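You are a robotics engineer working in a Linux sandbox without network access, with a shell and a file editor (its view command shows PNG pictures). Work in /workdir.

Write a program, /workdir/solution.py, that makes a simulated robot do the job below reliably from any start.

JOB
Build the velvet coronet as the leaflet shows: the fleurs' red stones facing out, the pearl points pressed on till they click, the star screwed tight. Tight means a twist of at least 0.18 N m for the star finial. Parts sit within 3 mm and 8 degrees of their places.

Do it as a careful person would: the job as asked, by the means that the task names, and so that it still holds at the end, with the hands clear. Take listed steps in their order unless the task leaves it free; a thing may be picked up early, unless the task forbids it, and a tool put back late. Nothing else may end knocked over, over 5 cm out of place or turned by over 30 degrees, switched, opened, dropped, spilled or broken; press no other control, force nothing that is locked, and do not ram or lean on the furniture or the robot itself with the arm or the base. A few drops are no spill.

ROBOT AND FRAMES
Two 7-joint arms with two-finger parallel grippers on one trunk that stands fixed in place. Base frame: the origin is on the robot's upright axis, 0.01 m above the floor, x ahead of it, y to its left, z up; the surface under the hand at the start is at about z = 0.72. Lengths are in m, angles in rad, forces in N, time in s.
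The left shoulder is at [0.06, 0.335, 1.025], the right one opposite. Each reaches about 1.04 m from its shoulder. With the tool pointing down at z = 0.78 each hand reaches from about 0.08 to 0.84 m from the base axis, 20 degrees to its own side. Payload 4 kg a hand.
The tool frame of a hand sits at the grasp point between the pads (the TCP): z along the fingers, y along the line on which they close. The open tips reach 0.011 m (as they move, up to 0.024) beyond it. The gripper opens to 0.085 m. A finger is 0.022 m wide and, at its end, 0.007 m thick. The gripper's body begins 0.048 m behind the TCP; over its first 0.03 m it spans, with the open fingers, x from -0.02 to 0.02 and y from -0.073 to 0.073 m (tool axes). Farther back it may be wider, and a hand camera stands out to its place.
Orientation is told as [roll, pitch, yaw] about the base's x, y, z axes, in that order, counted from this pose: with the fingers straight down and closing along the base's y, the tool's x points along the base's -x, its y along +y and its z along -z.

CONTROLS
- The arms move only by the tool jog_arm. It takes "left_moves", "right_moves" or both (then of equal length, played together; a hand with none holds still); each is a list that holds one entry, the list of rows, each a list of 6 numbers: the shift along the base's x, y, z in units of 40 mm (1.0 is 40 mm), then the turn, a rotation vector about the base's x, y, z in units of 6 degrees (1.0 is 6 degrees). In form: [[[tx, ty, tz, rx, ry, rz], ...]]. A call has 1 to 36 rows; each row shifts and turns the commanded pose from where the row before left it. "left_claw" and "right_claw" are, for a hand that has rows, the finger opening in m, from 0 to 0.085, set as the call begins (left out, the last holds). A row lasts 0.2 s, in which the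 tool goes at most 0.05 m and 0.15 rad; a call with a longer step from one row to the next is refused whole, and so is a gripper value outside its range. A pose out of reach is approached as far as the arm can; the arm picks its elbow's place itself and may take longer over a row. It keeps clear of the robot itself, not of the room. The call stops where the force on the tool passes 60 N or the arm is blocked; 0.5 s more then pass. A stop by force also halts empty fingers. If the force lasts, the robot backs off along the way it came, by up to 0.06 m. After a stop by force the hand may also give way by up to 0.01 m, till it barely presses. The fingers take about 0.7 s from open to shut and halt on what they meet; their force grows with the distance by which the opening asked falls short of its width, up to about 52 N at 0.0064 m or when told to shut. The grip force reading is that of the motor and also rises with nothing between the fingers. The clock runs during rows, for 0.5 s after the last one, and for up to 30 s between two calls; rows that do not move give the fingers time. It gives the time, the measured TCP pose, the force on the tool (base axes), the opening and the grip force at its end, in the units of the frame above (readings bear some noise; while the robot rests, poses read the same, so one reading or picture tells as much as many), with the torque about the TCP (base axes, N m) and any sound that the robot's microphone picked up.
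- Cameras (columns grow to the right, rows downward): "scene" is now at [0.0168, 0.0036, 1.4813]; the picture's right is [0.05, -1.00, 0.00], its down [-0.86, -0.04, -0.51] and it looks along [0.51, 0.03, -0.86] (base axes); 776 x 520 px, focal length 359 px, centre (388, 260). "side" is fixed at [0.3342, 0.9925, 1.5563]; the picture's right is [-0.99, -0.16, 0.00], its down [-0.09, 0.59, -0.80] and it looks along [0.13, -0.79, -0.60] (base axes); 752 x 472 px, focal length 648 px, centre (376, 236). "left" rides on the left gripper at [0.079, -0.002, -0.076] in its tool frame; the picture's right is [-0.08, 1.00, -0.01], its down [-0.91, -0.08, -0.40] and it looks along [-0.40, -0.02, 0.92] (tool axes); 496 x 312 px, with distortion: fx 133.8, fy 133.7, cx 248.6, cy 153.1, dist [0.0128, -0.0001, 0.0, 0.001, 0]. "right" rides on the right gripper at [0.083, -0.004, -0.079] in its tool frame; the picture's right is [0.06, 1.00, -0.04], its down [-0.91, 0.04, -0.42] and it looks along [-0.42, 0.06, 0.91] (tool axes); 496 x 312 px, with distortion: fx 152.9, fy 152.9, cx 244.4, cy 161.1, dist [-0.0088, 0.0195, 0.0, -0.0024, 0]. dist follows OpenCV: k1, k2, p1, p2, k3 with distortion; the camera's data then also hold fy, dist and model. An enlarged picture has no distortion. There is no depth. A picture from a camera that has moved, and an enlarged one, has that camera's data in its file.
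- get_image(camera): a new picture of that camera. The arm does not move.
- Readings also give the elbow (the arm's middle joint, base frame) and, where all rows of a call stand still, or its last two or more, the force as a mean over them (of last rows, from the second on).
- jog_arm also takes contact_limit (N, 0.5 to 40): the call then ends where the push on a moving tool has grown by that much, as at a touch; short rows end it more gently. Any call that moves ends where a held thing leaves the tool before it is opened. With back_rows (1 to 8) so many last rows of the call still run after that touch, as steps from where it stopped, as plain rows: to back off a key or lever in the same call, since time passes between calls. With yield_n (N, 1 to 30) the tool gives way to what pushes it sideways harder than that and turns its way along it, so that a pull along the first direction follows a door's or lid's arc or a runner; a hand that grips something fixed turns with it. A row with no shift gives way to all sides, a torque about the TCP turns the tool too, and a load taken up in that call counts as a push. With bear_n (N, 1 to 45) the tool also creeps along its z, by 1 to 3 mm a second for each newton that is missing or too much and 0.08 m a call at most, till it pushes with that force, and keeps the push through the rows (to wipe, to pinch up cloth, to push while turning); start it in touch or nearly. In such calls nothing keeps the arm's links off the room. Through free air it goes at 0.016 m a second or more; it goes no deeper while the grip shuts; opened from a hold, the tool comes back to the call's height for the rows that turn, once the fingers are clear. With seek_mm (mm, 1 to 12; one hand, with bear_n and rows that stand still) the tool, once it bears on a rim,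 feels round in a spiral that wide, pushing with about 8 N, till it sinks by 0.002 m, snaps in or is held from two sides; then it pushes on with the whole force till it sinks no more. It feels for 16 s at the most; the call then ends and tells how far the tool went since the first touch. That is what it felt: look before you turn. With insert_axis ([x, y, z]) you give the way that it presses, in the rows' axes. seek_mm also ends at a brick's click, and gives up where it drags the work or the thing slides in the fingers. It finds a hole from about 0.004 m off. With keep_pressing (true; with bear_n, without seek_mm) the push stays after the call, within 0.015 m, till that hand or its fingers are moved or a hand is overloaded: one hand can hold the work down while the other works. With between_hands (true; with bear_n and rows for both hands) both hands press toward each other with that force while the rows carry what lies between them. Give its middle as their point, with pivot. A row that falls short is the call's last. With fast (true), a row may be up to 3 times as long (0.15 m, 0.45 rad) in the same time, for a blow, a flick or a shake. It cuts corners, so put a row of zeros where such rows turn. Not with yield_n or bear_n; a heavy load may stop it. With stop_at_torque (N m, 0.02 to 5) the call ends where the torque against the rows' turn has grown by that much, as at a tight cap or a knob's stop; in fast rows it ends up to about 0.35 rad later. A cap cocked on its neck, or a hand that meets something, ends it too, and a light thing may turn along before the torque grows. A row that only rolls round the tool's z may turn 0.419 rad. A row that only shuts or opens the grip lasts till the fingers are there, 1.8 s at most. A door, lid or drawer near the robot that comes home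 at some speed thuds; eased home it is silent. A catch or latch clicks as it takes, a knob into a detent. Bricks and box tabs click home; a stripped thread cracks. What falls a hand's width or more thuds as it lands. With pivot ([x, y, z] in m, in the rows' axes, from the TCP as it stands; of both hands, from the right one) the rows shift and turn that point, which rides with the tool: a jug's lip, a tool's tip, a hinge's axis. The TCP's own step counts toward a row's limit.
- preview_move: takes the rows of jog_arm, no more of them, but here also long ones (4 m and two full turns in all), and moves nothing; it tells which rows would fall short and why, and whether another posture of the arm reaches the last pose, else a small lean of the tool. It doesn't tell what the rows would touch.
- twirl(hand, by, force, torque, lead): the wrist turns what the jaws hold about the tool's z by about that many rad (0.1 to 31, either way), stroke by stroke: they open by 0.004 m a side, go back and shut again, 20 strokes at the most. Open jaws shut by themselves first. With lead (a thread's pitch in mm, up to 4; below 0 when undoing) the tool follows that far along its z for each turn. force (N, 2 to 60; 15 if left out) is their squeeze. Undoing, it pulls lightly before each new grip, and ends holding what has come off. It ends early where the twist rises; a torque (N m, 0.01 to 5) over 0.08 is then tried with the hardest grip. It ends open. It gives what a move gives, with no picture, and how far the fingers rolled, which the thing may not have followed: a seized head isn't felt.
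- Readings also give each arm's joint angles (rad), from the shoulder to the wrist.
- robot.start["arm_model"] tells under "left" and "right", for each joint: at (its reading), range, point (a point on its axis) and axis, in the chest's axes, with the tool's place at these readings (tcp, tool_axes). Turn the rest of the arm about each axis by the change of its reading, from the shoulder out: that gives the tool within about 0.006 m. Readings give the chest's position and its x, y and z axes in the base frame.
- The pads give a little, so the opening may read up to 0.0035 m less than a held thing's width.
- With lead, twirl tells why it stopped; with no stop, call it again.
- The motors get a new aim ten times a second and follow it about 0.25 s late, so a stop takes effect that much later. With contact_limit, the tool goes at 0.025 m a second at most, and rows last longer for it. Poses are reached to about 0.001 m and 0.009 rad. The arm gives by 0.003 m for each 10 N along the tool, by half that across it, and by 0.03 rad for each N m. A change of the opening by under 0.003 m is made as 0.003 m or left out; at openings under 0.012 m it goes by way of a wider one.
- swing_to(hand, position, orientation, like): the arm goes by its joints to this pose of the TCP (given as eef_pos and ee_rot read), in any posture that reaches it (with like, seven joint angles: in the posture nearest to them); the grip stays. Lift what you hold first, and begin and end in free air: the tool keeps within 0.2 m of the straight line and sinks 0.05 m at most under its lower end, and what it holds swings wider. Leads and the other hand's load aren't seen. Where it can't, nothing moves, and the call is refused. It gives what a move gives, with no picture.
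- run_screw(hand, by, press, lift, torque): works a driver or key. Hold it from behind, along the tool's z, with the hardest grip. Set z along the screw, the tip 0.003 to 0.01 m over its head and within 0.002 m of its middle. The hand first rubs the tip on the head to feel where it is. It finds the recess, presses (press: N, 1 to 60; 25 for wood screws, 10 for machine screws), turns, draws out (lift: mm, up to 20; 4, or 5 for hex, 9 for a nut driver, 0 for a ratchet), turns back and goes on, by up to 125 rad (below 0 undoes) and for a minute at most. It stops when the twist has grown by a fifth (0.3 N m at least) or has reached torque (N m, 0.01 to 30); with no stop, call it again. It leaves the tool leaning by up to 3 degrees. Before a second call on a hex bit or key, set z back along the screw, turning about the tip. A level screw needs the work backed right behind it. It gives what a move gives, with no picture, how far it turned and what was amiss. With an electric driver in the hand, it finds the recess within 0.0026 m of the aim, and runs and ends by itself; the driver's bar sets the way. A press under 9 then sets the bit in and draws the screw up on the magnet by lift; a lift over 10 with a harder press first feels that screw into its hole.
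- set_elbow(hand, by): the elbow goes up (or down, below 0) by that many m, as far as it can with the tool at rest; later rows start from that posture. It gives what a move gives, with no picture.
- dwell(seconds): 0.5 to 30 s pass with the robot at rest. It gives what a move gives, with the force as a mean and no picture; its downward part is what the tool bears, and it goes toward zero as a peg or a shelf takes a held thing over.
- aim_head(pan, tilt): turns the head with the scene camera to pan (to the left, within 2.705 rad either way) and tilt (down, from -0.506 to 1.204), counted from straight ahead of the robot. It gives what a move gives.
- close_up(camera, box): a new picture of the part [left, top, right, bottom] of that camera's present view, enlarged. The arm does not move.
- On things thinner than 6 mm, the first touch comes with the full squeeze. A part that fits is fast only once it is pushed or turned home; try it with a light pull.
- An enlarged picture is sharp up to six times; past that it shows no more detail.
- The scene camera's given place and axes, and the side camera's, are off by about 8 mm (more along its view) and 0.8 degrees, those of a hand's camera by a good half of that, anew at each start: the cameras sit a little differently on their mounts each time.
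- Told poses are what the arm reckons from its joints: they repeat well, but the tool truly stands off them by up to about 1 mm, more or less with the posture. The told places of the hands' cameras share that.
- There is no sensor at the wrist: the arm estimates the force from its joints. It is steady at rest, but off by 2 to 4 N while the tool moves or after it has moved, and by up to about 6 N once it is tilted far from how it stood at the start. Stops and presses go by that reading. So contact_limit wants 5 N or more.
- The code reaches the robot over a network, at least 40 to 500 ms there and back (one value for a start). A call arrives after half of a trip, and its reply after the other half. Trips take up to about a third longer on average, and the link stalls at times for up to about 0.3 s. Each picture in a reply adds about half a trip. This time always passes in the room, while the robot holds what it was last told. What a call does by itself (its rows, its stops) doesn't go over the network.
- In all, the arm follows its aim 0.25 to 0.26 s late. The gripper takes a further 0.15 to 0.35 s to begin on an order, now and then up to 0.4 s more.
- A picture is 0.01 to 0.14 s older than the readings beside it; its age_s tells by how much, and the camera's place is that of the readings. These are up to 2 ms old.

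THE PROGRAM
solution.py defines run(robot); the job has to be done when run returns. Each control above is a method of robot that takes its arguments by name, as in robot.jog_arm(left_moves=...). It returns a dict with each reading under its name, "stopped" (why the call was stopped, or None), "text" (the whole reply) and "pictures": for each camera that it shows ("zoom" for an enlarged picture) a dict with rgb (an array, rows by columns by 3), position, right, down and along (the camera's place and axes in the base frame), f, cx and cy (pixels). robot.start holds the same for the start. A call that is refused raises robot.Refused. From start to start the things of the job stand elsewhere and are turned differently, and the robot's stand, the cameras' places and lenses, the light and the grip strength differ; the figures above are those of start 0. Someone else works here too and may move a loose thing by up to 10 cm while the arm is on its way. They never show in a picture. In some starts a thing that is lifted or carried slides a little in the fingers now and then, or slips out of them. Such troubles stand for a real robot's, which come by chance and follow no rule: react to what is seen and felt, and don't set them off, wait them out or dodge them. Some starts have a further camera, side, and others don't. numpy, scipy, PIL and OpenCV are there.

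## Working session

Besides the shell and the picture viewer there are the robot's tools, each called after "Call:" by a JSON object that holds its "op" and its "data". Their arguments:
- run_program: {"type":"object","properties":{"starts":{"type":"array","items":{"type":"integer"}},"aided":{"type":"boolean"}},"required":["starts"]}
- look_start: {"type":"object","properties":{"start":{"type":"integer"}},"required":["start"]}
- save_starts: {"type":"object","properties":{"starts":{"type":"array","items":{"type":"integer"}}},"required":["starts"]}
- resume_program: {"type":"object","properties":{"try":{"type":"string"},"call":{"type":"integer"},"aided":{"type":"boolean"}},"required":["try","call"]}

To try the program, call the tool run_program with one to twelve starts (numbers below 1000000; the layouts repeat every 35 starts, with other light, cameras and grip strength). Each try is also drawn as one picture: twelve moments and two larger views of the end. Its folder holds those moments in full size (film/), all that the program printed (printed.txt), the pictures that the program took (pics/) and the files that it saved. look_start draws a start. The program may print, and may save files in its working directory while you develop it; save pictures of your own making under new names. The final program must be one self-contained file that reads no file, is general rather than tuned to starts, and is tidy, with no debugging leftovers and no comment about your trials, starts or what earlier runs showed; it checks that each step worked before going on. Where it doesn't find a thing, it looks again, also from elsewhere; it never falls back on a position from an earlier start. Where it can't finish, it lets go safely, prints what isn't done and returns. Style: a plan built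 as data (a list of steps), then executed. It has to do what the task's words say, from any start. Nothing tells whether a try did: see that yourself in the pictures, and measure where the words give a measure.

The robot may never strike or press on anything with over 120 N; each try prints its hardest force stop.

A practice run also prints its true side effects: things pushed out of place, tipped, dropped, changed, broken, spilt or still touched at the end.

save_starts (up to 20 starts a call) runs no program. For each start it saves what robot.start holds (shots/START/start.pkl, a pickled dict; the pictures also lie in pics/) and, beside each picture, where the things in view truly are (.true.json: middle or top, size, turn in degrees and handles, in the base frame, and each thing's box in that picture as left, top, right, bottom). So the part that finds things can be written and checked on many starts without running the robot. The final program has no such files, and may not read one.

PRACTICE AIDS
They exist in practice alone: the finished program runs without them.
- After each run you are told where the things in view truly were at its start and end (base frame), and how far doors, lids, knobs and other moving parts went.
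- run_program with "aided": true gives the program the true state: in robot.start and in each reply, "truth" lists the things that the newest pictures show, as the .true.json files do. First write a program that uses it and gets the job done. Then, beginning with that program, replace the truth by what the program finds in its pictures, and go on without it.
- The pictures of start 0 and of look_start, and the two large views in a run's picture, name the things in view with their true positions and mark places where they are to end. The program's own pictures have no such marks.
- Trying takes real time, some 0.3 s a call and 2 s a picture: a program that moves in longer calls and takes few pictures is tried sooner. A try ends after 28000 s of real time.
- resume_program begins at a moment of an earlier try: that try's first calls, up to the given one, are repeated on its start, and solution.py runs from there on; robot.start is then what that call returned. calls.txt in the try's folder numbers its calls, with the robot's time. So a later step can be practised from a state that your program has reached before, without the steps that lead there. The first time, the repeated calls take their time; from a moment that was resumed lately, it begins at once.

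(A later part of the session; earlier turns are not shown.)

```bash
cd /workdir; sed -n '/STEP the pearl point at 225/,$p' runs/015_start0/trace.txt | grep -v 'gripped\|close_in right fit tilt0 w5' | cut -c1-170 | head -130
```

```text
[210] STEP the pearl point at 225 degrees clock 458.20
[215]  inspect pearl point (188.3 -94.8 7.4) 0.50 e(0.8 1.3 0.3) t89/88
[217]  confirm (-0.2 0.0 -0.1 0.2 2.6 -0.7) 0.55 low 0.75 e(0.7 1.3 0.3) t89/88
[217]  close_in right pass tilt3 w12 open26 cost 4.4
[220]  hand_over (220.0 0.0 90.0)
[224]  confirm (-0.1 0.7 -0.3 2.6 -2.0 -5.2) 0.56 low 75.20 e(0.2 0.4 -0.4) t55/55
[224]  close_in left fit tilt55 w14 open28 cost 0.9
[235]  aim (-0.5 -0.4 0.2 1.2 -1.1 0.0) band (1.8 1.5 0.4) e(0.6 0.6 0.3) t0/0 part e(0.6 0.1 -0.2) t1/2
[235]  insert left fit tilt1 w14 open28 cost 0.0
[237]   ! jog_arm touch snap
[237]  inserted (-0.8 -0.5 -0.2 -0.2 0.1 -0.0) F (1.1 1.4 1.7)
[237]  pressed (-0.8 -0.5 -0.2 -0.2 0.1 -0.0)
[242]  inplace True 0.40 (-0.5 -0.7 -0.3 0.6 -2.3 -0.0) e(1.3 1.6 -0.4) t0/0
[242] STEP the pearl point at 315 degrees clock 538.60
[247]  inspect pearl point (316.4 5.8 3.2) 0.59 e(1.0 0.2 -0.8) t68/69
[250]  confirm (-0.6 -0.2 1.4 -0.1 1.6 -0.0) 0.73 low 1.45 e(0.4 -0.0 0.5) t68/69
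[250]  close_in right pass tilt8 w12 open26 cost 6.2
[253]  hand_over (220.0 0.0 90.0)
[257]  confirm (0.6 0.2 -1.8 -0.3 -1.7 -2.6) 0.62 low 71.35 e(0.5 0.2 -1.2) t26/26
[257]  close_in left fit tilt56 w14 open28 cost 3.4
[269]  aim (0.2 -0.4 -0.0 0.2 0.1 -0.3) band (-0.3 -0.1 0.4) e(1.3 0.5 0.3) t0/0 part e(1.6 0.2 -0.0) t1/1
[269]  insert left fit tilt30 w14 open28 cost 1.2
[271]   ! jog_arm touch snap
[271]  inserted (-0.4 0.3 -0.2 0.1 0.0 0.0) F (0.4 0.1 2.4)
[271]  pressed (-0.4 0.3 -0.2 0.1 0.0 0.0)
[276]  inplace True 0.53 (-0.3 -0.7 0.8 0.4 -0.0 1.4) e(1.5 -0.3 -0.4) t0/0
[276] STEP the dome clock 632.10
[281]  inspect dome (-211.8 -70.8 37.2) 0.49 e(0.2 0.3 0.1) t0/0
[283]  confirm (0.1 -0.0 -0.2 -0.0 -0.2 0.6) 0.46 low -0.06 e(0.3 0.3 -0.0) t0/0
[283]  close_in left fit tilt0 w17 open31 cost 0.4
[292]  aim (0.6 0.1 -0.5 0.1 -0.3 0.1) band (-0.6 -0.2 -0.5) e(0.7 0.2 0.3) t0/0 part e(0.8 0.2 0.3) t0/0
[292]  insert left fit tilt0 w17 open31 cost 0.4
[299]   ! jog_arm touch 
[299]  inserted (1.6 0.3 0.1 0.0 -0.1 0.0) F (-1.4 1.1 2.2)
[304]  inplace True 0.41 (1.6 0.6 1.3 0.8 -0.2 -0.9) e(-0.3 0.2 -0.3) t0/0
[304] STEP the silver arch clock 701.00
[309]  inspect silver arch (-211.8 37.6 43.4) 0.38 e(0.6 0.5 1.3) t0/0
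[311]  confirm (-0.1 0.1 -0.0 0.1 -0.2 0.1) 0.46 low 0.32 e(0.5 0.6 1.3) t0/0
[311]  close_in left fit tilt0 w13 open27 cost 0.0
[320]  aim (-1.9 -0.0 2.5 -0.1 -2.7 0.1) band (1.7 0.6 0.1) e(1.4 0.8 0.3) t0/0 part e(0.4 0.5 0.1) t3/3
[320]  insert left fit tilt3 w13 open27 cost 0.0
[325]   ! jog_arm touch 
[325]  inserted (2.7 -0.7 -0.4 0.2 0.1 -0.0) F (0.9 2.0 -0.4)
[330]  inplace True 0.35 (2.5 -0.8 0.6 0.1 0.1 0.1) e(-1.6 0.8 0.7) t0/0
[330] STEP the gold arch clock 760.20
[335]  inspect gold arch (-211.8 99.1 45.9) 0.59 e(0.9 0.7 0.8) t0/0
[337]  confirm (-0.2 0.1 -0.0 0.0 0.3 0.0) 0.65 low -0.15 e(0.7 0.8 0.8) t0/0
[337]  close_in left fit tilt0 w13 open27 cost 0.0
[346]  aim (-1.9 -0.0 1.9 0.2 -3.1 0.2) band (1.9 -0.4 -0.1) e(1.3 0.4 0.2) t0/0 part e(0.9 0.6 0.5) t3/3
[346]  insert left fit tilt3 w13 open27 cost 0.0
[348]   ! jog_arm touch 
[348]  inserted (0.5 -0.5 0.1 0.0 -0.2 -0.1) F (0.1 0.8 1.9)
[353]  inplace True 0.46 (1.5 -0.7 1.3 -0.3 -0.0 -0.1) e(0.3 0.4 0.6) t0/0
[353] STEP the collar clock 809.40
[358]  inspect collar (320.2 -121.0 1.8) 0.54 e(0.9 0.8 -0.3) t28/28
[360]  confirm (-0.1 -0.0 -0.0 0.2 -0.7 0.1) 0.54 low 1.07 e(0.8 0.8 -0.3) t29/28
[360]  close_in left fit tilt2 w30 open44 cost 2.6
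[369]  aim (-0.6 -0.4 0.8 0.3 -0.7 0.2) band (0.8 0.0 -0.1) e(1.1 0.5 0.2) t0/0 part e(1.6 0.8 -1.0) t1/1
[369]  insert left fit tilt31 w30 open38 cost 1.6
[371]   ! jog_arm touch 
[371]  inserted (-0.0 -0.4 -0.4 -0.2 -0.1 -0.1) F (-1.1 0.8 1.0)
[376]  inplace True 0.50 (-0.2 -0.3 1.3 1.3 -1.1 0.1) e(1.1 0.5 -0.4) t0/0
[376] STEP the orb clock 849.90
[381]  inspect orb (266.4 0.0 13.6) 0.36 e(0.9 0.4 -0.5) t0/0
[383]  confirm (-0.1 -0.1 0.2 -0.8 0.6 -0.4) 0.46 low 0.33 e(0.8 0.3 -0.4) t1/0
[383]  close_in left fit tilt1 w31 open45 cost 0.1
[392]  aim (-0.2 -0.2 0.7 0.6 0.1 0.1) band (-0.5 0.0 0.2) e(0.7 0.5 0.2) t0/0 part e(0.4 0.9 -0.8) t1/1
[392]  insert left fit tilt1 w31 open45 cost 0.0
[394]   ! jog_arm touch 
[394]  inserted (-0.1 -0.1 -0.3 -0.0 -0.1 -0.1) F (-0.2 0.9 -0.3)
[399]  inplace True 0.43 (0.8 0.5 0.8 0.9 0.2 -0.1) e(0.7 0.5 -0.3) t0/0
[399] STEP the star clock 893.60
[404]  inspect star (377.7 68.2 -2.5) 0.37 e(1.5 0.1 -0.5) t100/100
[406]  confirm (0.1 0.2 -0.4 -1.2 0.3 -0.6) 0.37 low -0.41 e(1.6 0.2 -0.9) t100/100
[406]  close_in left pass tilt41 w19 open23 cost 13.1
[409]  lay_down left pass tilt40 w19 open33 cost 6.1 (-160.0 -60.0 7.1)
[418]  inspect star (-159.7 -59.2 6.5) 0.51 e(0.6 -0.1 -0.5) t98/100
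[420]  confirm (0.1 0.0 0.0 -0.2 1.5 0.2) 0.68 low 0.40 e(0.6 -0.1 -0.5) t100/100
[420]  close_in left pass tilt12 w19 open27 cost 4.8
[423]  hand_over (-200.0 -70.0 90.0)
[424]   ! jog_arm the held thing left the tool 
[424] TROUBLE the left hand was stopped on its way
[424] STEP the star clock 961.20
[431] survey st:-165,-65
[435]  inspect star (-164.2 -64.9 6.6) 0.57 e(0.8 0.4 -0.5) t100/100
[437]  confirm (-0.1 -0.1 -0.0 0.1 0.4 0.2) 0.66 low 0.47 e(0.7 0.3 -0.5) t100/100
[437]  close_in left pass tilt13 w19 open27 cost 5.0
[440]  hand_over (-200.0 -70.0 90.0)
[444]  confirm (0.4 0.9 0.1 -0.9 -0.3 -0.2) 0.53 low 72.11 e(1.6 1.7 -0.6) t45/44
[444]  close_in right fit tilt45 w5 open19 cost 1.0
[455]  aim (0.6 1.0 -0.5 0.9 -1.8 -1.4) band (-0.5 -0.2 -0.4) e(0.5 0.4 0.2) t0/0 part e(1.4 0.2 -1.6) t2/0
[455]  insert right fit tilt2 w5 open19 cost 0.0
[457]   ! jog_arm touch 
[457]  inserted (0.4 -0.1 0.3 -0.1 0.0 -0.0) F (1.5 1.4 0.8)
[458]  twist 85.94 did 85.84 z 144.29 yaw 94.14 T -0.03 F (-0.1 -1.7 2.2) w 5.50 j7 -0.85
[465]  twist 268.49 did 268.61 z 143.29 yaw 5.52 T 0.06 F (1.6 1.3 7.3) w 5.50 j7 -2.15
[472]  twist 191.31 did 191.15 z 142.39 yaw 174.38 T -0.01 F (-1.8 -2.6 8.0) w 5.50 j7 -2.29
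[479]  twist 183.00 did 183.13 z 141.59 yaw 171.25 T 0.01 F (0.5 1.7 4.7) w 5.50 j7 -2.32
[486]  twist 181.80 did 181.75 z 140.90 yaw 169.49 T 0.03 F (-0.2 -0.7 6.4) w 5.50 j7 -2.32
[493]  twist 181.57 did 181.47 z 140.30 yaw 168.03 T -0.11 F (-0.2 -0.7 7.8) w 5.50 j7 -2.33
[500]  twist 181.40 did 181.64 z 139.70 yaw 166.39 T 0.03 F (0.0 -0.7 7.2) w 5.50 j7 -2.34
[507]  twist 180.88 did 180.66 z 139.10 yaw 165.73 T -0.03 F (1.2 -0.1 5.9) w 5.50 j7 -2.33
[514]  twist 181.23 did 181.24 z 138.40 yaw 164.49 T -0.05 F (-1.2 -1.1 8.3) w 5.50 j7 -2.34
[521]  twist 180.88 did 180.49 z 138.00 yaw 164.00 T 0.03 F (-1.6 -1.9 8.4) w 5.50 j7 -2.33
[528]   ! jog_arm the torque grew by the amount asked 
[528]  twist 181.91 did 119.99 z 137.91 yaw 44.01 T -0.15 F (1.7 1.2 -1.5) w 5.50 j7 -1.39
[535]   ! jog_arm the torque grew by the amount asked 
[535]  twist 234.97 did 17.30 z 137.91 yaw 26.71 T -0.08 F (0.3 0.6 -0.9) w 5.50 j7 1.13
[542]  twist 219.10 did 218.14 z 137.41 yaw 168.57 T 0.23 F (1.7 0.0 7.6) w 5.90 j7 -2.25
[543]  twist 10.00 did 9.97 z 137.21 yaw 158.60 T 0.31 F (1.5 -0.5 10.2) w 5.90 j7 -2.41
[544]  twist 10.00 did 9.91 z 137.21 yaw 148.69 T 0.30 F (0.3 -1.0 10.4) w 5.90 j7 -2.56
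[545]  twist 10.00 did 10.03 z 137.21 yaw 138.66 T 0.31 F (1.4 1.4 9.5) w 5.90 j7 -2.72
[546]  twist 10.00 did 10.08 z 137.21 yaw 128.58 T 0.31 F (1.4 -0.7 9.5) w 5.90 j7 -2.88
[547]  twist 10.00 did 9.91 z 137.21 yaw 118.67 T 0.30 F (-0.6 0.1 8.4) w 5.90 j7 -3.04
[548]  twist 10.00 did 10.31 z 137.01 yaw 108.35 T 0.17 F (0.1 -1.7 8.4) w 5.90 j7 -3.05
[556]   ! jog_arm the torque grew by the amount asked 
[556]  twist 269.29 did 7.22 z 137.01 yaw 101.13 T -0.09 F (0.6 -1.3 -2.0) w 5.50 j7 2.73
[563]   ! jog_arm the torque grew by the amount asked 
[563]  twist 269.29 did 232.63 z 136.51 yaw 48.50 T -0.09 F (0.6 0.0 -2.5) w 5.50 j7 -1.00
[570]   ! jog_arm the torque grew by the amount asked 
[570]  twist 263.50 did 11.06 z 136.51 yaw 37.45 T -0.05 F (1.1 -1.3 -0.9) w 5.50 j7 1.73
[577]   ! jog_arm the torque grew by the amount asked 
[577]  twist 253.59 did 3.09 z 136.61 yaw 34.35 T -0.01 F (0.4 -1.8 -0.8) w 5.50 j7 1.68
[584]   ! jog_arm the torque grew by the amount asked 
[584]  twist 250.78 did 62.22 z 136.50 yaw 152.13 T -0.03 F (-0.9 -0.9 -1.0) w 5.50 j7 0.69
[591]   ! jog_arm the torque grew by the amount asked 
[591]  twist 269.29 did 2.52 z 136.50 yaw 149.61 T -0.05 F (0.7 -0.5 0.5) w 5.50 j7 2.96
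[598]  twist 269.29 did 268.90 z 136.00 yaw 60.71 T 0.23 F (0.8 1.7 7.0) w 5.90 j7 -1.15
[599]  twist 10.00 did 9.91 z 136.20 yaw 50.80 T 0.38 F (1.2 -1.1 9.6) w 5.90 j7 -1.31
[600]  twist 10.00 did 9.80 z 136.20 yaw 41.00 T 0.32 F (1.5 0.6 10.3) w 5.90 j7 -1.46
```

```bash
cd /workdir && cat > dev/tr.sh <<'E'
#!/bin/bash
# tr.sh run from-pattern [n]
sed -n "/$2/,\$p" /workdir/runs/$1/trace.txt | grep -v 'gripped\|close_in .* fit tilt0 w[56] open20\|jog_arm touch $\| pressed ' | cut -c1-150 | head -${3:-60}
E
chmod +x dev/tr.sh; grep -n "TROUBLE\|STEP\|60 N\|passed\|thud" runs/015_start1/trace.txt | cut -c1-120 | head -40; dev/tr.sh 015_start1 'STEP the star' 36
```

```text
3:[37] STEP the fleur at 0 degrees clock 73.50
13:[59] STEP the fleur at 90 degrees clock 147.60
23:[82] STEP the fleur at 180 degrees clock 194.90
33:[106] STEP the fleur at 270 degrees clock 243.00
43:[129] STEP the pearl point at 45 degrees clock 293.70
57:[164] STEP the pearl point at 135 degrees clock 363.30
73:[200] STEP the pearl point at 225 degrees clock 454.70
87:[231]   ! jog_arm the force on the tool passed its limit at 64 N (the readings are from  
88:[231] TROUBLE the pearl point has not clicked
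89:[231] STEP the pearl point at 225 degrees clock 545.40
99:[263] TROUBLE the pearl point has not clicked
100:[263] STEP the pearl point at 225 degrees clock 601.80
109:[299] TROUBLE the pearl point at 225 degrees has not gone in
110:[299] STEP the pearl point at 225 degrees clock 659.10
118:[320] STEP the pearl point at 315 degrees clock 696.50
137:[363] STEP the dome clock 776.60
147:[387] STEP the silver arch clock 833.00
157:[413] STEP the gold arch clock 891.30
168:[442] STEP the collar clock 954.20
178:[468] STEP the orb clock 1009.50
191:[503] STEP the star clock 1086.50
316:[754] TROUBLE the star does not get tight
317:[754] STEP the star clock 1640.00
320:[783] TROUBLE the star has not gone in
321:[783] STEP the star clock 1681.60
324:[804] TROUBLE the band cannot be made out
325:[804] STEP the star clock 1710.60
328:[833] TROUBLE the star has not gone in
329:[833] STEP the star clock 1753.70
334:[876] TROUBLE the star has not gone in
335:[876] STEP the star clock 1816.30
337:[890] TROUBLE the band cannot be made out
[503] STEP the star clock 1086.50
[508]  inspect star (318.9 119.6 2.1) 0.36 e(0.0 -0.1 0.4) t81/81
[510]  confirm (-0.1 -0.0 -0.2 0.2 0.7 0.2) 0.50 low 0.19 e(-0.0 -0.1 0.1) t81/81
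[510]  close_in right pass tilt21 w19 open33 cost 11.1
[513]  lay_down right pass tilt40 w19 open33 cost 6.2 (-160.0 -60.0 7.1)
[522]  inspect star (-160.9 -60.6 6.6) 0.58 e(0.7 0.0 0.9) t99/100
[524]  confirm (0.1 -0.0 -0.2 1.5 -0.5 0.1) 0.18 low 0.23 e(0.8 0.0 0.7) t99/100
[524]  close_in right pass tilt12 w19 open27 cost 5.7
[527]  hand_over (220.0 -70.0 90.0)
[531]  confirm (0.4 0.2 0.1 0.3 -0.8 -1.6) 0.57 low 73.86 e(0.7 -0.2 -0.3) t55/55
[531]  close_in left fit tilt55 w5 open19 cost 0.8
[542]  aim (0.1 0.4 -0.1 0.2 -1.3 -1.3) band (-0.2 0.3 -0.0) e(0.3 0.6 1.9) t0/0 part e(0.2 0.7 0.2) t1/1
[542]  insert left fit tilt1 w5 open19 cost 0.0
[544]  inserted (-0.2 -0.3 1.5 -0.2 -0.0 -0.2) F (0.5 2.3 2.5)
[545]  twist 85.94 did 85.37 z 145.62 yaw 94.46 T -0.07 F (-3.7 3.8 2.7) w 5.60 j7 2.44
[552]  twist 193.60 did 193.27 z 144.92 yaw 81.19 T 0.06 F (0.3 3.6 9.7) w 5.60 j7 2.61
[559]  twist 183.00 did 182.90 z 144.22 yaw 78.29 T -0.06 F (-0.1 3.8 7.8) w 5.60 j7 2.62
[566]  twist 181.00 did 181.01 z 144.12 yaw 77.29 T 0.06 F (1.7 -1.0 9.6) w 5.60 j7 2.63
[573]  twist 181.51 did 181.12 z 143.52 yaw 76.16 T -0.04 F (-1.5 2.5 8.4) w 5.60 j7 2.63
[580]  twist 181.40 did 181.40 z 142.92 yaw 74.76 T -0.02 F (-0.5 2.8 9.1) w 5.60 j7 2.64
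[587]  twist 181.51 did 181.00 z 142.52 yaw 73.77 T -0.03 F (-1.9 4.2 7.2) w 5.60 j7 2.62
[594]  twist 181.57 did 181.05 z 142.02 yaw 72.71 T -0.03 F (-1.1 2.3 7.3) w 5.60 j7 2.62
[601]  twist 181.57 did 181.17 z 141.52 yaw 71.54 T -0.08 F (-1.3 2.0 8.6) w 5.60 j7 2.62
[608]  twist 182.09 did 182.03 z 141.02 yaw 69.51 T -0.04 F (-0.4 3.4 11.8) w 5.60 j7 2.61
[615]  twist 181.97 did 181.80 z 140.42 yaw 67.71 T -0.02 F (0.5 3.9 11.5) w 5.60 j7 2.63
[622]  twist 181.11 did 180.83 z 139.92 yaw 66.89 T -0.03 F (-2.1 3.0 9.5) w 5.60 j7 2.61
[629]  twist 181.80 did 180.94 z 139.12 yaw 65.95 T 0.10 F (-1.7 4.6 9.7) w 5.60 j7 2.60
[636]   ! jog_arm the torque grew by the amount asked 
[636]  twist 182.20 did 16.39 z 139.12 yaw 49.56 T -0.19 F (-0.3 1.2 2.5) w 5.60 j7 0.07
[643]   ! jog_arm the torque grew by the amount asked 
[643]  twist 168.56 did 4.30 z 139.12 yaw 45.27 T -0.22 F (0.2 2.4 2.1) w 5.60 j7 0.12
[650]   ! jog_arm the torque grew by the amount asked 
[650]  twist 164.90 did 6.53 z 139.12 yaw 38.73 T -0.25 F (-1.2 1.4 2.5) w 5.60 j7 0.22
[657]   ! jog_arm the torque grew by the amount asked 
[657]  twist 159.40 did 2.29 z 139.12 yaw 36.44 T -0.24 F (-2.0 2.8 0.8) w 5.60 j7 0.25
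[664]   ! jog_arm the torque grew by the amount asked 
```

```bash
cd /workdir && dev/tr.sh 015_start7 'STEP the pearl point at 135' 16; dev/tr.sh 015_start9 'STEP the pearl point at 45' 18; grep -c TROUBLE runs/015_start9/trace.txt
```

```text
[178] STEP the pearl point at 135 degrees clock 373.10
[183]  inspect pearl point (379.5 20.9 -1.9) 0.60 e(-0.0 0.1 0.1) t87/88
[185]  confirm (0.1 0.1 0.1 -1.6 -1.4 0.1) 0.64 low 0.23 e(0.0 0.2 0.2) t88/88
[185]  close_in right pass tilt3 w12 open26 cost 4.4
[188]  hand_over (220.0 0.0 90.0)
[192]  confirm (-0.4 -0.4 0.8 -1.5 1.7 0.9) 0.70 low 75.97 e(-0.7 0.2 -0.4) t55/55
[192]  close_in left fit tilt55 w14 open28 cost 0.8
[197] TROUBLE the left hand has no free way
[197] STEP the pearl point at 135 degrees clock 438.10
[197] TROUBLE the left hand has no free way
[197] STEP the pearl point at 135 degrees clock 438.10
[197] TROUBLE the left hand has no free way
[197] STEP the pearl point at 135 degrees clock 438.10
[197] TROUBLE the left hand has no free way
[197] STEP the pearl point at 135 degrees clock 438.10
[197] TROUBLE the left hand has no free way
[154] STEP the pearl point at 45 degrees clock 390.00
[159]  inspect pearl point (217.8 -130.1 7.2) 0.61 e(0.5 0.1 -0.6) t89/88
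[159]  inspect pearl point (186.4 -112.3 7.2) 0.66 e(0.8 0.0 -0.6) t90/88
[161]  confirm (-0.3 -0.3 0.1 6.6 -5.0 -0.2) 0.48 low 0.55 e(0.3 -0.2 -0.5) t88/88
[161]  close_in left pass tilt8 w12 open16 cost 5.9
[164]  hand_over (-200.0 -70.0 90.0)
[164] TROUBLE the left hand has no free way
[164] STEP the pearl point at 45 degrees clock 457.60
[164]  hand_over (-200.0 -70.0 90.0)
[164] TROUBLE the left hand has no free way
[164] STEP the pearl point at 45 degrees clock 457.60
[164]  hand_over (-200.0 -70.0 90.0)
[164] TROUBLE the left hand has no free way
[164] STEP the pearl point at 45 degrees clock 457.60
[164]  hand_over (-200.0 -70.0 90.0)
[164] TROUBLE the left hand has no free way
[164] STEP the pearl point at 45 degrees clock 457.60
[164]  hand_over (-200.0 -70.0 90.0)
7
```

```bash
cd /workdir && sed -n '73,117p' runs/015_start1/trace.txt | grep -v 'touch $' | cut -c1-150; cat > dev/raw.py <<'E'
import pickle,sys,numpy as np
st,log=pickle.load(open(f'/workdir/runs/{sys.argv[1]}/rec.pkl','rb'))
f=lambda v,k=1,p=1:'('+' '.join('%.*f'%(p,x*k) for x in v)+')'
for i in range(int(sys.argv[2]),int(sys.argv[3])+1):
    n,a,r=log[i-1][:3]
    if n=='close_up': continue
    h='left' if 'left_moves' in a or a.get('hand')=='left' else 'right'
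    b=' '.join(('%dr'%len(v[0])+f(np.sum(v[0],0)*[40,40,40,6,6,6]) if k.endswith('moves') else '%s=%.3g'%(k[-5:],v) if np.isscalar(v) else '') for k,v in a.items())
    if isinstance(r,str): print(i,b,'REFUSED',r); continue
    print(i,h[0],b,'->',f(r[h+'_eef_pos'],1e3),'F',f(r[h+'_force']),'Tz',r[h+'_ft_torque'][2],'w%.1f'%(r[h+'_opening']*1e3),(r['stopped'] or '')[11:17],r.get('heard',''),f(r[h+'_joint angles'],1,2) if '-j' in sys.argv else '')
E
python3 dev/raw.py 015_start0 293 300; python3 dev/raw.py 015_start0 321 326;  python3 dev/raw.py 015_start1 226 231
```

```text
[200] STEP the pearl point at 225 degrees clock 454.70
[205]  inspect pearl point (218.2 -148.8 4.2) 0.55 e(0.4 0.4 0.4) t68/69
[205]  inspect collar (232.8 -102.9 6.1) 0.61 e(0.1 -0.2 1.3) t2/0
[207]  confirm (0.0 -0.0 0.0 2.1 -0.4 0.5) 0.52 low 0.97 e(0.4 0.4 0.4) t69/69
[207]  close_in left pass tilt7 w12 open16 cost 5.7
[209]  gripped 12.00 (0.2 0.1 -0.6 0.1 0.2 -0.1)
[210]  hand_over (220.0 -70.0 90.0)
[214]  confirm (0.3 -0.6 0.0 -1.2 1.2 -2.9) 0.56 low 72.20 e(0.4 -0.4 0.1) t25/25
[214]  close_in right fit tilt25 w14 open28 cost 1.0
[216]  gripped 13.10 (0.0 0.1 -0.8 0.1 -0.1 -0.0)
[225]  aim (-0.6 0.2 0.5 0.4 -0.3 -0.0) band (-0.1 0.3 -0.1) e(0.4 -0.2 1.8) t0/0 part e(0.0 -0.4 -0.3) t1/1
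[225]  insert right fit tilt0 w14 open28 cost 0.1
[227]  inserted (0.1 0.3 0.8 -0.1 -0.2 0.1) F (-0.2 -0.4 1.6)
[231]   ! jog_arm the force on the tool passed its limit at 64 N (the readings are from  
[231] TROUBLE the pearl point has not clicked
[231] STEP the pearl point at 225 degrees clock 545.40
[238]  aim (0.3 1.0 -0.7 -8.8 0.3 -0.0) band (0.8 1.1 -0.4) e(0.2 1.0 1.8) t0/0 part e(0.3 0.0 -0.5) t9/10
[245]  aim (0.3 0.3 -0.8 -0.1 0.4 0.0) band (-0.2 -0.5 0.1) e(-0.1 0.5 1.8) t0/0 part e(-0.4 0.0 0.0) t1/0
[245]  insert right fit tilt9 w14 open28 cost 0.3
[259]  inserted (-0.8 0.2 0.9 0.2 -0.3 -0.2) F (0.1 -2.2 0.7)
[263] TROUBLE the pearl point has not clicked
[263] STEP the pearl point at 225 degrees clock 601.80
[270]  aim (-1.3 -2.2 -0.6 4.3 12.4 -0.5) band (-5.4 -2.0 3.4) e(-0.4 0.5 1.8) t0/0 part e(3.7 -1.2 -5.9) t13/14
[277]  aim (1.3 0.7 -3.2 3.4 0.9 -1.0) band (0.2 0.3 0.0) e(-0.2 0.8 1.8) t0/0 part e(2.9 0.3 -2.0) t4/5
[277]  insert right fit tilt14 w14 open28 cost 0.5
[299] TROUBLE the pearl point at 225 degrees has not gone in
[299] STEP the pearl point at 225 degrees clock 659.10
[306]  aim (2.4 -0.0 -2.8 0.7 -2.6 -0.3) band (-0.9 -0.7 0.7) e(-0.1 0.1 1.8) t0/0 part e(-0.1 0.3 -0.4) t3/3
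[313]  aim (-0.2 0.2 -0.2 0.2 0.0 -0.1) band (0.3 0.1 0.5) e(0.1 0.2 1.7) t0/0 part e(0.1 0.5 0.5) t0/0
[313]  insert right fit tilt11 w14 open28 cost 0.7
[315]   ! jog_arm touch snap
[315]  inserted (-0.4 0.1 2.3 0.2 0.3 -0.0) F (3.0 -2.8 -6.7)
[315]  pressed (-0.4 0.1 2.3 0.2 0.3 -0.0)
[320]  inplace True 0.58 (-1.6 1.3 -0.1 0.1 -0.0 -0.2) e(2.1 -0.7 0.1) t0/0
293 l 3r(-0.4 0.6 -12.6 -0.3 0.1 -0.1) -> (478.7 60.6 965.7) F (0.3 1.6 -0.1) Tz 0.06 w16.8   
294 l 36r(0.0 -0.1 -107.9 -0.0 0.0 -0.0) limit=10 -> (478.5 60.4 856.9) F (1.1 -0.9 0.3) Tz 0.14 w16.8   
295 l 10r(0.0 -0.0 -30.0 -0.0 0.0 -0.0) limit=10 -> (479.4 59.3 832.7) F (0.7 0.2 8.5) Tz 0.22 w16.8   
296 l 23r(0.0 0.0 137.9 0.0 0.0 0.0) -> (478.7 60.7 965.8) F (-0.2 1.4 0.2) Tz 0.02 w16.8   
297 l 1r(1.6 -0.2 -0.0 0.0 0.1 -0.0) -> (480.3 60.1 965.5) F (-0.2 0.9 0.1) Tz 0.03 w16.8   
298 l 36r(0.0 0.0 -107.9 0.0 0.0 -0.0) limit=10 -> (480.0 59.8 857.0) F (-0.5 0.7 0.3) Tz 0.06 w16.8   
299 l 10r(0.0 0.0 -30.0 0.0 0.0 -0.0) limit=10 -> (480.4 60.4 833.9) F (-1.4 1.1 2.2) Tz -0.04 w16.8 row 10  
300 l 1r(0.0 0.0 -0.1 0.0 0.0 0.0) -> (480.5 60.3 833.8) F (-1.1 1.1 1.6) Tz -0.04 w16.8   
321 l 2r(1.2 1.6 -11.1 -2.8 0.4 0.1) -> (487.0 90.9 908.7) F (-2.4 1.5 -1.4) Tz 0.19 w13.3   
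322 l 23r(-0.1 0.1 -67.6 -0.0 -0.1 -0.0) limit=10 -> (487.5 90.5 846.6) F (-1.8 1.0 4.7) Tz -0.04 w13.3   
323 l 12r(0.0 0.0 67.8 0.0 0.0 0.0) -> (486.9 90.5 911.3) F (1.5 0.0 -2.1) Tz -0.1 w13.3   
324 l 1r(1.5 0.2 -0.6 -0.0 -0.0 -0.0) -> (489.0 90.7 909.7) F (0.9 -0.2 -0.8) Tz 0.06 w13.3   
325 l 23r(-0.2 0.1 -67.9 -0.0 -0.1 -0.0) limit=10 -> (489.3 90.4 847.1) F (0.9 2.0 -0.4) Tz 0.13 w13.3 row 23  
326 l 1r(0.0 0.0 -0.0 0.0 0.0 0.0) -> (489.2 90.4 847.1) F (1.2 1.9 -0.4) Tz 0.13 w13.3   
226 r 2r(0.5 0.1 -11.3 -0.5 0.2 -0.2) -> (497.2 86.2 835.0) F (0.9 -1.5 -1.7) Tz 0.05 w13.1   
227 r 6r(-0.0 -0.1 -16.4 0.0 0.1 0.0) limit=10 -> (497.1 86.3 825.8) F (-0.2 -0.4 1.6) Tz 0.04 w13.1 row 6   
228 r 4r(0.0 0.0 -7.5 0.0 0.0 0.0) limit=15 -> (497.2 86.5 825.7) F (-3.4 -3.5 13.5) Tz 0.09 w13.1   
229 r 6r(0.0 0.0 -10.5 0.0 0.0 0.0) limit=25 -> (497.9 87.2 825.1) F (-7.0 -6.2 27.7) Tz 0.04 w13.1   
230 r 7r(0.0 0.0 -13.5 0.0 0.0 0.0) limit=35 -> (499.4 89.0 824.0) F (-7.7 -9.2 43.4) Tz 0.11 w13.1   
231 r 8r(0.0 0.0 -15.0 0.0 0.0 0.0) limit=40 -> (500.0 89.1 824.7) F (-3.2 -4.0 3.5) Tz 0.1 w13.1 row 7   
```

```bash
cd /workdir && cat > dev/xhead.py <<'E'
import numpy as np
f=lambda v,k=1,p=1:'('+' '.join('%.*f'%(p,x*k) for x in v)+')'
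class H:
    def __init__(s,robot,h): s.r=robot; s.h=h; s.rep=robot.start; s.p0=s.p; s.cmd=np.zeros(6)
    p=property(lambda s:np.array(s.rep[s.h+'_eef_pos'])*1e3)
    F=property(lambda s:np.array(s.rep[s.h+'_force']))
    T=property(lambda s:np.array(s.rep[s.h+'_ft_torque']))
    def mv(s,d,n=2,claw=None,quiet=False,**k):
        d=np.r_[d,np.zeros(6-len(d))]; s.cmd=s.cmd+d
        if claw is not None: k[s.h+'_claw']=claw
        s.rep=s.r.jog_arm(**{s.h+'_moves':[[(d/n/[40,40,40,6,6,6]).tolist()]*n]},**k)
        if not quiet: print('cmd',f(s.cmd[[0,1,2,5]]),'at',f(s.p-s.p0),'F',f(s.F),'Tz',s.T[2],(s.rep['stopped'] or '')[11:17],s.rep.get('heard',''))
E
cat dev/xhead.py > solution.py; cat >> solution.py <<'E'
def run(robot):
    h=H(robot,'right'); F0=np.array([0.4,-1,0])
    for i in range(9):
        h.mv(np.r_[((h.F-F0)*.6-(h.p-h.p0))[:2],-3])
    for i in range(3):
        h.mv(np.r_[((h.F-F0)*.6-(h.p-h.p0))[:2],0])
    h.mv([2,0,0]);h.mv([-2,2,0]);h.mv([0,-2,0])
E
grep -n snap runs/015_start[017]/trace.txt | cut -c1-90
```

```text
runs/015_start0/trace.txt:53:[170]   ! jog_arm  snap
runs/015_start0/trace.txt:65:[199]   ! jog_arm  snap
runs/015_start0/trace.txt:81:[237]   ! jog_arm touch snap
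runs/015_start0/trace.txt:96:[271]   ! jog_arm touch snap
runs/015_start1/trace.txt:54:[159]   ! jog_arm  snap
runs/015_start1/trace.txt:70:[195]   ! jog_arm  snap
runs/015_start1/trace.txt:114:[315]   ! jog_arm touch snap
runs/015_start1/trace.txt:134:[358]   ! jog_arm  snap
runs/015_start7/trace.txt:58:[173]   ! jog_arm  snap
```

Call:
{"op": "resume_program", "data": {"try": "015_start1", "call": 227}}

```text
start 1: the program ran to its end; ended at 555 s after 15 calls; force stops 0; side effects: coronet pearl is still touched; picture: runs/016_start1/film.png
truly, at the start (base frame, m): coronet band middle [0.554, 0.046, 0.814], turned -80.0 degrees; velvet dome middle [0.448, 0.243, 0.777], turned -80.0 degrees; silver arch middle [0.555, 0.262, 0.782], turned -80.0 degrees; gold arch middle [0.615, 0.272, 0.785], turned -80.0 degrees; gold fleur middle [0.472, -0.094, 0.77], turned 92.0 degrees; gold fleur middle [0.545, -0.103, 0.771], turned 100.0 degrees; gold fleur middle [0.612, -0.091, 0.771], turned 100.0 degrees; gold fleur middle [0.679, -0.08, 0.771], turned 100.0 degrees; gold collar middle [0.492, -0.201, 0.745], turned -161.0 degrees; blue orb middle [0.662, -0.279, 0.745], turned 12.0 degrees; pearl point middle [0.48, -0.304, 0.739], turned 14.0 degrees; pearl point middle [0.444, -0.195, 0.744], turned -152.0 degrees; pearl point middle [0.622, -0.149, 0.757], turned -80.0 degrees; pearl point middle [0.607, -0.291, 0.739], turned -169.0 degrees; star finial middle [0.726, -0.248, 0.742], turned -166.0 degrees; coronet board middle [0.554, 0.046, 0.744], turned -80.0 degrees
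truly, at the end (base frame, m): coronet band middle [0.555, 0.046, 0.814], turned -80.0 degrees; velvet dome middle [0.448, 0.243, 0.777], turned -80.0 degrees; silver arch middle [0.555, 0.262, 0.782], turned -80.0 degrees; gold arch middle [0.615, 0.272, 0.785], turned -80.0 degrees; gold fleur middle [0.568, -0.025, 0.796], turned -80.0 degrees; gold fleur middle [0.542, 0.117, 0.796], turned 99.0 degrees; gold fleur middle [0.626, 0.059, 0.796], turned 9.0 degrees; gold fleur middle [0.484, 0.033, 0.796], turned -171.0 degrees; gold collar middle [0.492, -0.201, 0.745], turned -161.0 degrees; blue orb middle [0.662, -0.279, 0.745], turned 12.0 degrees; pearl point middle [0.48, -0.304, 0.739], turned 14.0 degrees; pearl point middle [0.496, 0.087, 0.8], turned 152.0 degrees; pearl point middle [0.613, 0.005, 0.799], turned 79.0 degrees; pearl point middle [0.595, 0.104, 0.799], turned -122.0 degrees; star finial middle [0.726, -0.248, 0.742], turned -167.0 degrees; coronet board middle [0.554, 0.046, 0.744], turned -80.0 degrees
cmd (-0.4 0.4 -3.0 0.0) at (0.0 0.1 0.0) F (-1.3 -1.4 5.9) Tz 0.09  
cmd (-1.4 0.0 -6.0 0.0) at (-0.1 0.2 -0.1) F (-1.4 -2.3 10.0) Tz 0.05  
cmd (-2.4 -1.0 -9.0 0.0) at (-0.3 0.1 -0.1) F (-0.9 -1.9 13.9) Tz 0.0  
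cmd (-2.8 -1.6 -12.0 0.0) at (-0.4 0.1 -0.2) F (-0.3 -1.2 17.4) Tz 0.03  
cmd (-2.9 -1.8 -15.0 0.0) at (-0.4 0.1 -0.2) F (-1.3 -2.2 21.7) Tz 0.03  
cmd (-3.5 -2.6 -18.0 0.0) at (-0.3 0.1 -0.3) F (-2.3 -2.4 25.9) Tz 0.02  
cmd (-4.8 -3.6 -21.0 0.0) at (-0.5 0.0 -0.2) F (-1.9 -3.7 29.7) Tz 0.01  
cmd (-5.7 -5.2 -24.0 0.0) at (-0.6 -0.3 -0.3) F (-0.9 -2.2 32.6) Tz -0.02  
cmd (-5.9 -5.6 -27.0 0.0) at (-0.6 -0.2 -0.4) F (-2.1 -3.4 37.2) Tz -0.02  
cmd (-6.8 -6.9 -27.0 0.0) at (-0.7 -0.4 -0.4) F (-0.9 -2.1 36.4) Tz -0.03  
cmd (-6.8 -7.1 -27.0 0.0) at (-0.7 -0.3 -0.4) F (-0.9 -2.2 36.4) Tz 0.0  
cmd (-6.9 -7.5 -27.0 0.0) at (-0.7 -0.5 -0.4) F (-0.7 -1.5 35.9) Tz -0.04  
cmd (-4.9 -7.5 -27.0 0.0) at (-0.3 -0.5 -0.4) F (-2.5 -2.0 36.8) Tz 0.01  
cmd (-6.9 -5.5 -27.0 0.0) at (-0.5 -0.4 -0.4) F (-1.1 -3.4 36.8) Tz 0.0  
cmd (-6.9 -7.5 -27.0 0.0) at (-0.6 -0.5 -0.5) F (-0.7 -1.6 36.0) Tz 0.04
```

```bash
cd /workdir && cat dev/xhead.py > solution.py; cat >> solution.py <<'E'
import cv2
def shot(robot,h,name,cam='left'):
    p=robot.get_image(camera=cam)['pictures'][cam]
    d=h.p/1e3-[0,0,.034]-p['position']; z=d@p['along']
    x,y=d@p['right']/z,d@p['down']/z; k=1+p.get('dist',[0])[0]*(x*x+y*y)
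    u,v=p['cx']+p['f']*x*k,p['cy']+p['f']*y*k
    r=robot.close_up(camera=cam,box=[int(max(u-42,0)),int(max(v-26,0)),int(min(u+42,496)),int(min(v+26,312))])
    cv2.imwrite(name,r['pictures']['zoom']['rgb'][...,::-1])
    print([t for t in r['truth'] if 'pearl' in t['name'] and t['centre'][1]>0])
def run(robot):
    h=H(robot,'right')
    h.mv([-3,-3,-15],4)
    shot(robot,h,'a.png')
    h.mv([0,0,0,0,0,15],3);h.mv([0,0,0,0,0,15],3)
    for d in ([1.5,0],[-1.5,1.5],[-1.5,-1.5],[1.5,-1.5],[0,1.5]): h.mv(2*np.array(d))
E
python3 dev/raw.py 015_start1 157 159; python3 dev/raw.py 015_start1 193 195; python3 dev/raw.py 015_start1 314 315;  python3 dev/raw.py 015_start1 356 358; python3 dev/raw.py 015_start7 171 173; python3 dev/raw.py 015_start0 168 170
```

```text
157 r 4r(0.0 0.0 -7.5 0.0 0.0 0.0) limit=15 -> (612.2 5.5 825.5) F (-2.4 -4.7 10.6) Tz 0.03 w13.1   
158 r 6r(0.0 0.0 -10.5 0.0 0.0 0.0) limit=25 -> (613.2 5.7 824.9) F (-6.2 -7.4 23.3) Tz 0.05 w13.1   
159 r 7r(0.0 0.0 -13.5 0.0 0.0 0.0) limit=35 -> (612.7 5.7 824.0) F (-12.0 -11.2 42.9) Tz 0.01 w13.1  snap 
193 l 6r(0.1 -0.0 -16.5 -0.0 -0.0 0.0) limit=10 -> (594.9 104.8 826.2) F (0.6 2.3 1.9) Tz -0.1 w13.1 row 6   
194 l 4r(0.0 0.0 -7.5 0.0 0.0 0.0) limit=15 -> (595.4 104.6 826.0) F (-0.7 3.3 13.8) Tz -0.09 w13.1   
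195 l 6r(0.0 0.0 -10.5 0.0 0.0 0.0) limit=25 -> (595.1 104.4 825.2) F (-6.9 4.6 28.2) Tz -0.11 w13.1  snap 
314 r 3r(0.2 -0.4 -12.5 -0.2 0.0 0.1) -> (489.2 82.0 826.6) F (-0.3 -1.9 -1.0) Tz 0.07 w13.1   
315 r 6r(0.1 -0.4 -16.4 -0.0 0.0 0.0) limit=10 -> (489.3 80.9 818.9) F (3.0 -2.8 -6.7) Tz -0.05 w13.1 row 5  snap 
356 l 6r(0.0 -0.1 -16.5 0.1 0.0 -0.0) limit=10 -> (510.4 -14.8 825.6) F (0.3 2.4 1.8) Tz -0.15 w13.1 row 6   
357 l 4r(0.0 0.0 -7.5 0.0 0.0 0.0) limit=15 -> (510.5 -14.8 825.4) F (-0.5 3.3 13.1) Tz -0.22 w13.1   
358 l 6r(0.0 0.0 -10.5 0.0 0.0 0.0) limit=25 -> (511.0 -15.2 824.2) F (-4.6 5.3 29.0) Tz -0.21 w13.1  snap 
171 r 6r(-0.1 -0.0 -16.7 -0.0 -0.1 0.0) limit=10 -> (513.9 30.3 821.1) F (-0.3 -2.2 2.5) Tz -0.03 w13.7 row 6   
172 r 4r(0.0 0.0 -7.5 0.0 0.0 0.0) limit=15 -> (514.2 30.6 820.7) F (-2.0 -4.3 14.2) Tz 0.0 w13.7   
173 r 6r(0.0 0.0 -10.5 0.0 0.0 0.0) limit=25 -> (514.6 30.7 819.7) F (-6.4 -7.0 29.2) Tz 0.03 w13.7  snap 
169 l 3r(-1.6 1.0 -12.4 0.8 -0.5 -0.0) -> (514.5 -1.5 822.6) F (-1.1 -0.2 0.1) Tz 0.18 w13.3   
170 l 6r(0.1 -0.1 -16.3 0.0 0.0 0.0) limit=10 -> (515.4 -2.0 812.6) F (-2.0 2.3 9.1) Tz 0.02 w13.3  snap 
```

Call:
{"op": "resume_program", "data": {"try": "015_start1", "call": 227, "aided": true}}

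```text
start 1: the program ran to its end; ended at 548 s after 10 calls; force stops 0; side effects: coronet pearl is still touched; picture: runs/017_start1/film.png
truly, at the start (base frame, m): coronet band middle [0.554, 0.046, 0.814], turned -80.0 degrees; velvet dome middle [0.448, 0.243, 0.777], turned -80.0 degrees; silver arch middle [0.555, 0.262, 0.782], turned -80.0 degrees; gold arch middle [0.615, 0.272, 0.785], turned -80.0 degrees; gold fleur middle [0.472, -0.094, 0.77], turned 92.0 degrees; gold fleur middle [0.545, -0.103, 0.771], turned 100.0 degrees; gold fleur middle [0.612, -0.091, 0.771], turned 100.0 degrees; gold fleur middle [0.679, -0.08, 0.771], turned 100.0 degrees; gold collar middle [0.492, -0.201, 0.745], turned -161.0 degrees; blue orb middle [0.662, -0.279, 0.745], turned 12.0 degrees; pearl point middle [0.48, -0.304, 0.739], turned 14.0 degrees; pearl point middle [0.444, -0.195, 0.744], turned -152.0 degrees; pearl point middle [0.622, -0.149, 0.757], turned -80.0 degrees; pearl point middle [0.607, -0.291, 0.739], turned -169.0 degrees; star finial middle [0.726, -0.248, 0.742], turned -166.0 degrees; coronet board middle [0.554, 0.046, 0.744], turned -80.0 degrees
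truly, at the end (base frame, m): coronet band middle [0.555, 0.046, 0.814], turned -80.0 degrees; velvet dome middle [0.448, 0.243, 0.777], turned -80.0 degrees; silver arch middle [0.555, 0.262, 0.782], turned -80.0 degrees; gold arch middle [0.615, 0.272, 0.785], turned -80.0 degrees; gold fleur middle [0.568, -0.025, 0.796], turned -80.0 degrees; gold fleur middle [0.541, 0.117, 0.796], turned 99.0 degrees; gold fleur middle [0.626, 0.059, 0.796], turned 9.0 degrees; gold fleur middle [0.484, 0.033, 0.796], turned -171.0 degrees; gold collar middle [0.492, -0.201, 0.745], turned -161.0 degrees; blue orb middle [0.662, -0.279, 0.745], turned 12.0 degrees; pearl point middle [0.48, -0.304, 0.739], turned 14.0 degrees; pearl point middle [0.496, 0.086, 0.8], turned -178.0 degrees; pearl point middle [0.613, 0.005, 0.799], turned 79.0 degrees; pearl point middle [0.595, 0.104, 0.799], turned -122.0 degrees; star finial middle [0.726, -0.248, 0.742], turned -167.0 degrees; coronet board middle [0.554, 0.046, 0.744], turned -80.0 degrees
cmd (-3.0 -3.0 -15.0 0.0) at (-0.3 -0.3 -0.2) F (-1.4 -2.9 21.8) Tz 0.1  
[{'name': 'pearl point', 'centre': [0.496, 0.086, 0.8], 'size': [0.014, 0.014, 0.033], 'yaw': 152.0, 'tilt': 1, 'foot_top_z': [0.783, 0.817]}, {'name': 'pearl point', 'centre': [0.613, 0.005, 0.799], 'size': [0.014, 0.014, 0.033], 'yaw': 79.0, 'tilt': 0, 'foot_top_z': [0.782, 0.815]}, {'name': 'pearl point', 'centre': [0.595, 0.104, 0.799], 'size': [0.014, 0.014, 0.033], 'yaw': -122.0, 'tilt': 0, 'foot_top_z': [0.782, 0.815]}]
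cmd (-3.0 -3.0 -15.0 15.0) at (-0.3 0.0 -0.2) F (-1.3 -3.3 21.6) Tz 0.08  
cmd (-3.0 -3.0 -15.0 30.0) at (-0.2 0.1 -0.2) F (-0.8 -1.8 21.2) Tz -0.09  
cmd (0.0 -3.0 -15.0 30.0) at (0.3 0.2 -0.2) F (-3.0 -2.4 20.4) Tz -0.08  
cmd (-3.0 0.0 -15.0 30.0) at (0.1 0.4 -0.2) F (0.8 -6.6 20.6) Tz -0.02  
cmd (-6.0 -3.0 -15.0 30.0) at (-0.5 0.1 -0.3) F (3.7 -1.0 19.8) Tz 0.1  
cmd (-3.0 -6.0 -15.0 30.0) at (-0.7 -0.8 -0.3) F (0.7 2.1 20.0) Tz 0.13  
cmd (-3.0 -3.0 -15.0 30.0) at (-0.4 -0.7 -0.3) F (0.2 -0.9 20.8) Tz 0.12
```

```bash
cd /workdir && cat dev/xhead.py > solution.py; cat >> solution.py <<'E'
def run(robot):
    h=H(robot,'right')
    h.mv([-6.9,-7.5,-27],10)
    for i in range(6):
        h.mv([-.65,-.7,-2.5])
        if h.rep.get('heard'): break
E
python3 dev/raw.py 015_start1 259 263; python3 dev/raw.py 015_start0 197 199;python3 dev/raw.py 015_start0 236 237; python3 dev/raw.py 015_start0 270 271
```

```text
259 r 6r(-0.1 -0.0 -16.5 0.1 0.0 0.0) limit=10 -> (495.4 89.6 824.3) F (0.1 -2.2 0.7) Tz 0.02 w13.1 row 6   
260 r 4r(0.0 0.0 -7.5 0.0 0.0 0.0) limit=15 -> (495.5 90.0 824.2) F (-0.8 -3.7 12.5) Tz -0.02 w13.1   
261 r 6r(0.0 0.0 -10.5 0.0 0.0 0.0) limit=25 -> (495.9 90.2 824.0) F (-4.2 -6.7 27.7) Tz -0.02 w13.1   
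262 r 7r(0.0 0.0 -13.5 0.0 0.0 0.0) limit=35 -> (497.9 92.7 822.6) F (-5.6 -8.4 43.7) Tz 0.0 w13.1   
263 r 8r(0.0 0.0 -15.0 0.0 0.0 0.0) limit=40 -> (500.7 93.1 817.0) F (-4.1 -10.1 54.4) Tz -0.05 w13.1   
198 r 2r(1.7 0.5 -11.8 -0.6 0.4 0.1) -> (538.9 96.7 822.1) F (1.7 1.8 -0.2) Tz -0.01 w13.3   
199 r 6r(0.0 0.1 -16.4 -0.0 -0.1 -0.0) limit=10 -> (539.3 97.6 811.8) F (-0.9 -0.6 8.6) Tz -0.06 w13.3  snap 
236 l 2r(1.6 1.4 -11.6 -1.1 -1.2 0.0) -> (439.2 117.8 823.3) F (1.2 0.5 1.4) Tz 0.19 w13.3   
237 l 6r(0.1 0.2 -16.5 -0.0 -0.1 0.0) limit=10 -> (438.8 118.1 812.7) F (1.1 1.4 1.7) Tz 0.0 w13.3 row 6  snap 
270 l 3r(0.1 -0.4 -12.2 -0.2 0.4 0.1) -> (424.9 11.4 822.1) F (-0.6 -0.4 2.1) Tz -0.12 w13.7   
271 l 6r(0.3 0.1 -16.4 -0.0 0.0 -0.0) limit=10 -> (425.4 11.9 811.7) F (0.4 0.1 2.4) Tz 0.08 w13.7 row 6  snap 
```

Call:
{"op": "resume_program", "data": {"try": "015_start1", "call": 227}}

```text
start 1: the program ran to its end; ended at 542 s after 2 calls; force stops 0; side effects: coronet pearl is still touched; picture: runs/018_start1/film.png
truly, at the start (base frame, m): coronet band middle [0.554, 0.046, 0.814], turned -80.0 degrees; velvet dome middle [0.448, 0.243, 0.777], turned -80.0 degrees; silver arch middle [0.555, 0.262, 0.782], turned -80.0 degrees; gold arch middle [0.615, 0.272, 0.785], turned -80.0 degrees; gold fleur middle [0.472, -0.094, 0.77], turned 92.0 degrees; gold fleur middle [0.545, -0.103, 0.771], turned 100.0 degrees; gold fleur middle [0.612, -0.091, 0.771], turned 100.0 degrees; gold fleur middle [0.679, -0.08, 0.771], turned 100.0 degrees; gold collar middle [0.492, -0.201, 0.745], turned -161.0 degrees; blue orb middle [0.662, -0.279, 0.745], turned 12.0 degrees; pearl point middle [0.48, -0.304, 0.739], turned 14.0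 degrees; pearl point middle [0.444, -0.195, 0.744], turned -152.0 degrees; pearl point middle [0.622, -0.149, 0.757], turned -80.0 degrees; pearl point middle [0.607, -0.291, 0.739], turned -169.0 degrees; star finial middle [0.726, -0.248, 0.742], turned -166.0 degrees; coronet board middle [0.554, 0.046, 0.744], turned -80.0 degrees
truly, at the end (base frame, m): coronet band middle [0.554, 0.046, 0.814], turned -80.0 degrees; velvet dome middle [0.448, 0.243, 0.777], turned -80.0 degrees; silver arch middle [0.555, 0.262, 0.782], turned -80.0 degrees; gold arch middle [0.615, 0.272, 0.785], turned -80.0 degrees; gold fleur middle [0.568, -0.026, 0.796], turned -80.0 degrees; gold fleur middle [0.541, 0.117, 0.796], turned 99.0 degrees; gold fleur middle [0.626, 0.059, 0.796], turned 9.0 degrees; gold fleur middle [0.484, 0.033, 0.796], turned -171.0 degrees; gold collar middle [0.492, -0.201, 0.745], turned -161.0 degrees; blue orb middle [0.662, -0.279, 0.745], turned 12.0 degrees; pearl point middle [0.48, -0.304, 0.739], turned 14.0 degrees; pearl point middle [0.496, 0.086, 0.799], turned 152.0 degrees; pearl point middle [0.613, 0.005, 0.799], turned 79.0 degrees; pearl point middle [0.595, 0.104, 0.799], turned -122.0 degrees; star finial middle [0.726, -0.248, 0.742], turned -167.0 degrees; coronet board middle [0.554, 0.046, 0.744], turned -80.0 degrees
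cmd (-6.9 -7.5 -27.0 0.0) at (-1.1 -1.2 -0.5) F (1.8 -0.7 36.7) Tz 0.0  
cmd (-7.6 -8.2 -29.5 0.0) at (-0.8 -0.8 -1.4) F (0.8 0.5 35.8) Tz -0.09  snap
```

View /workdir/runs/017_start1/a.png

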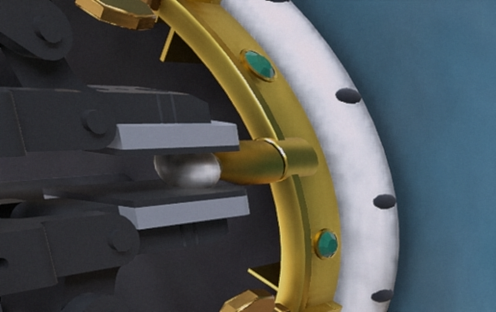

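```bash
cd /workdir && cat dev/xhead.py > solution.py; cat >> solution.py <<'E'
def run(robot):
    h=H(robot,'right')
    h.mv([0,0,0],3,claw=.027,quiet=True); h.mv([0,0,20],3,quiet=True); h.mv([0,0,0],3,claw=0,quiet=True)
    h.mv([0,0,-15],8,contact_limit=6)
    spot=h.p; F0=h.F; lean=np.array([0,0,-5.]); aim=spot.copy()
    for i in range(8):
        new=np.r_[spot[:2],h.p[2]]+lean
        h.mv(new-aim); aim=new
        if h.rep.get('heard'): break
        lean=((aim-h.p)+.7*(h.F-F0)*[1,1,0]); lean*=1+5/abs(lean[2])
    print(h.rep['right_opening'])
E
```

```text
(no output)
```

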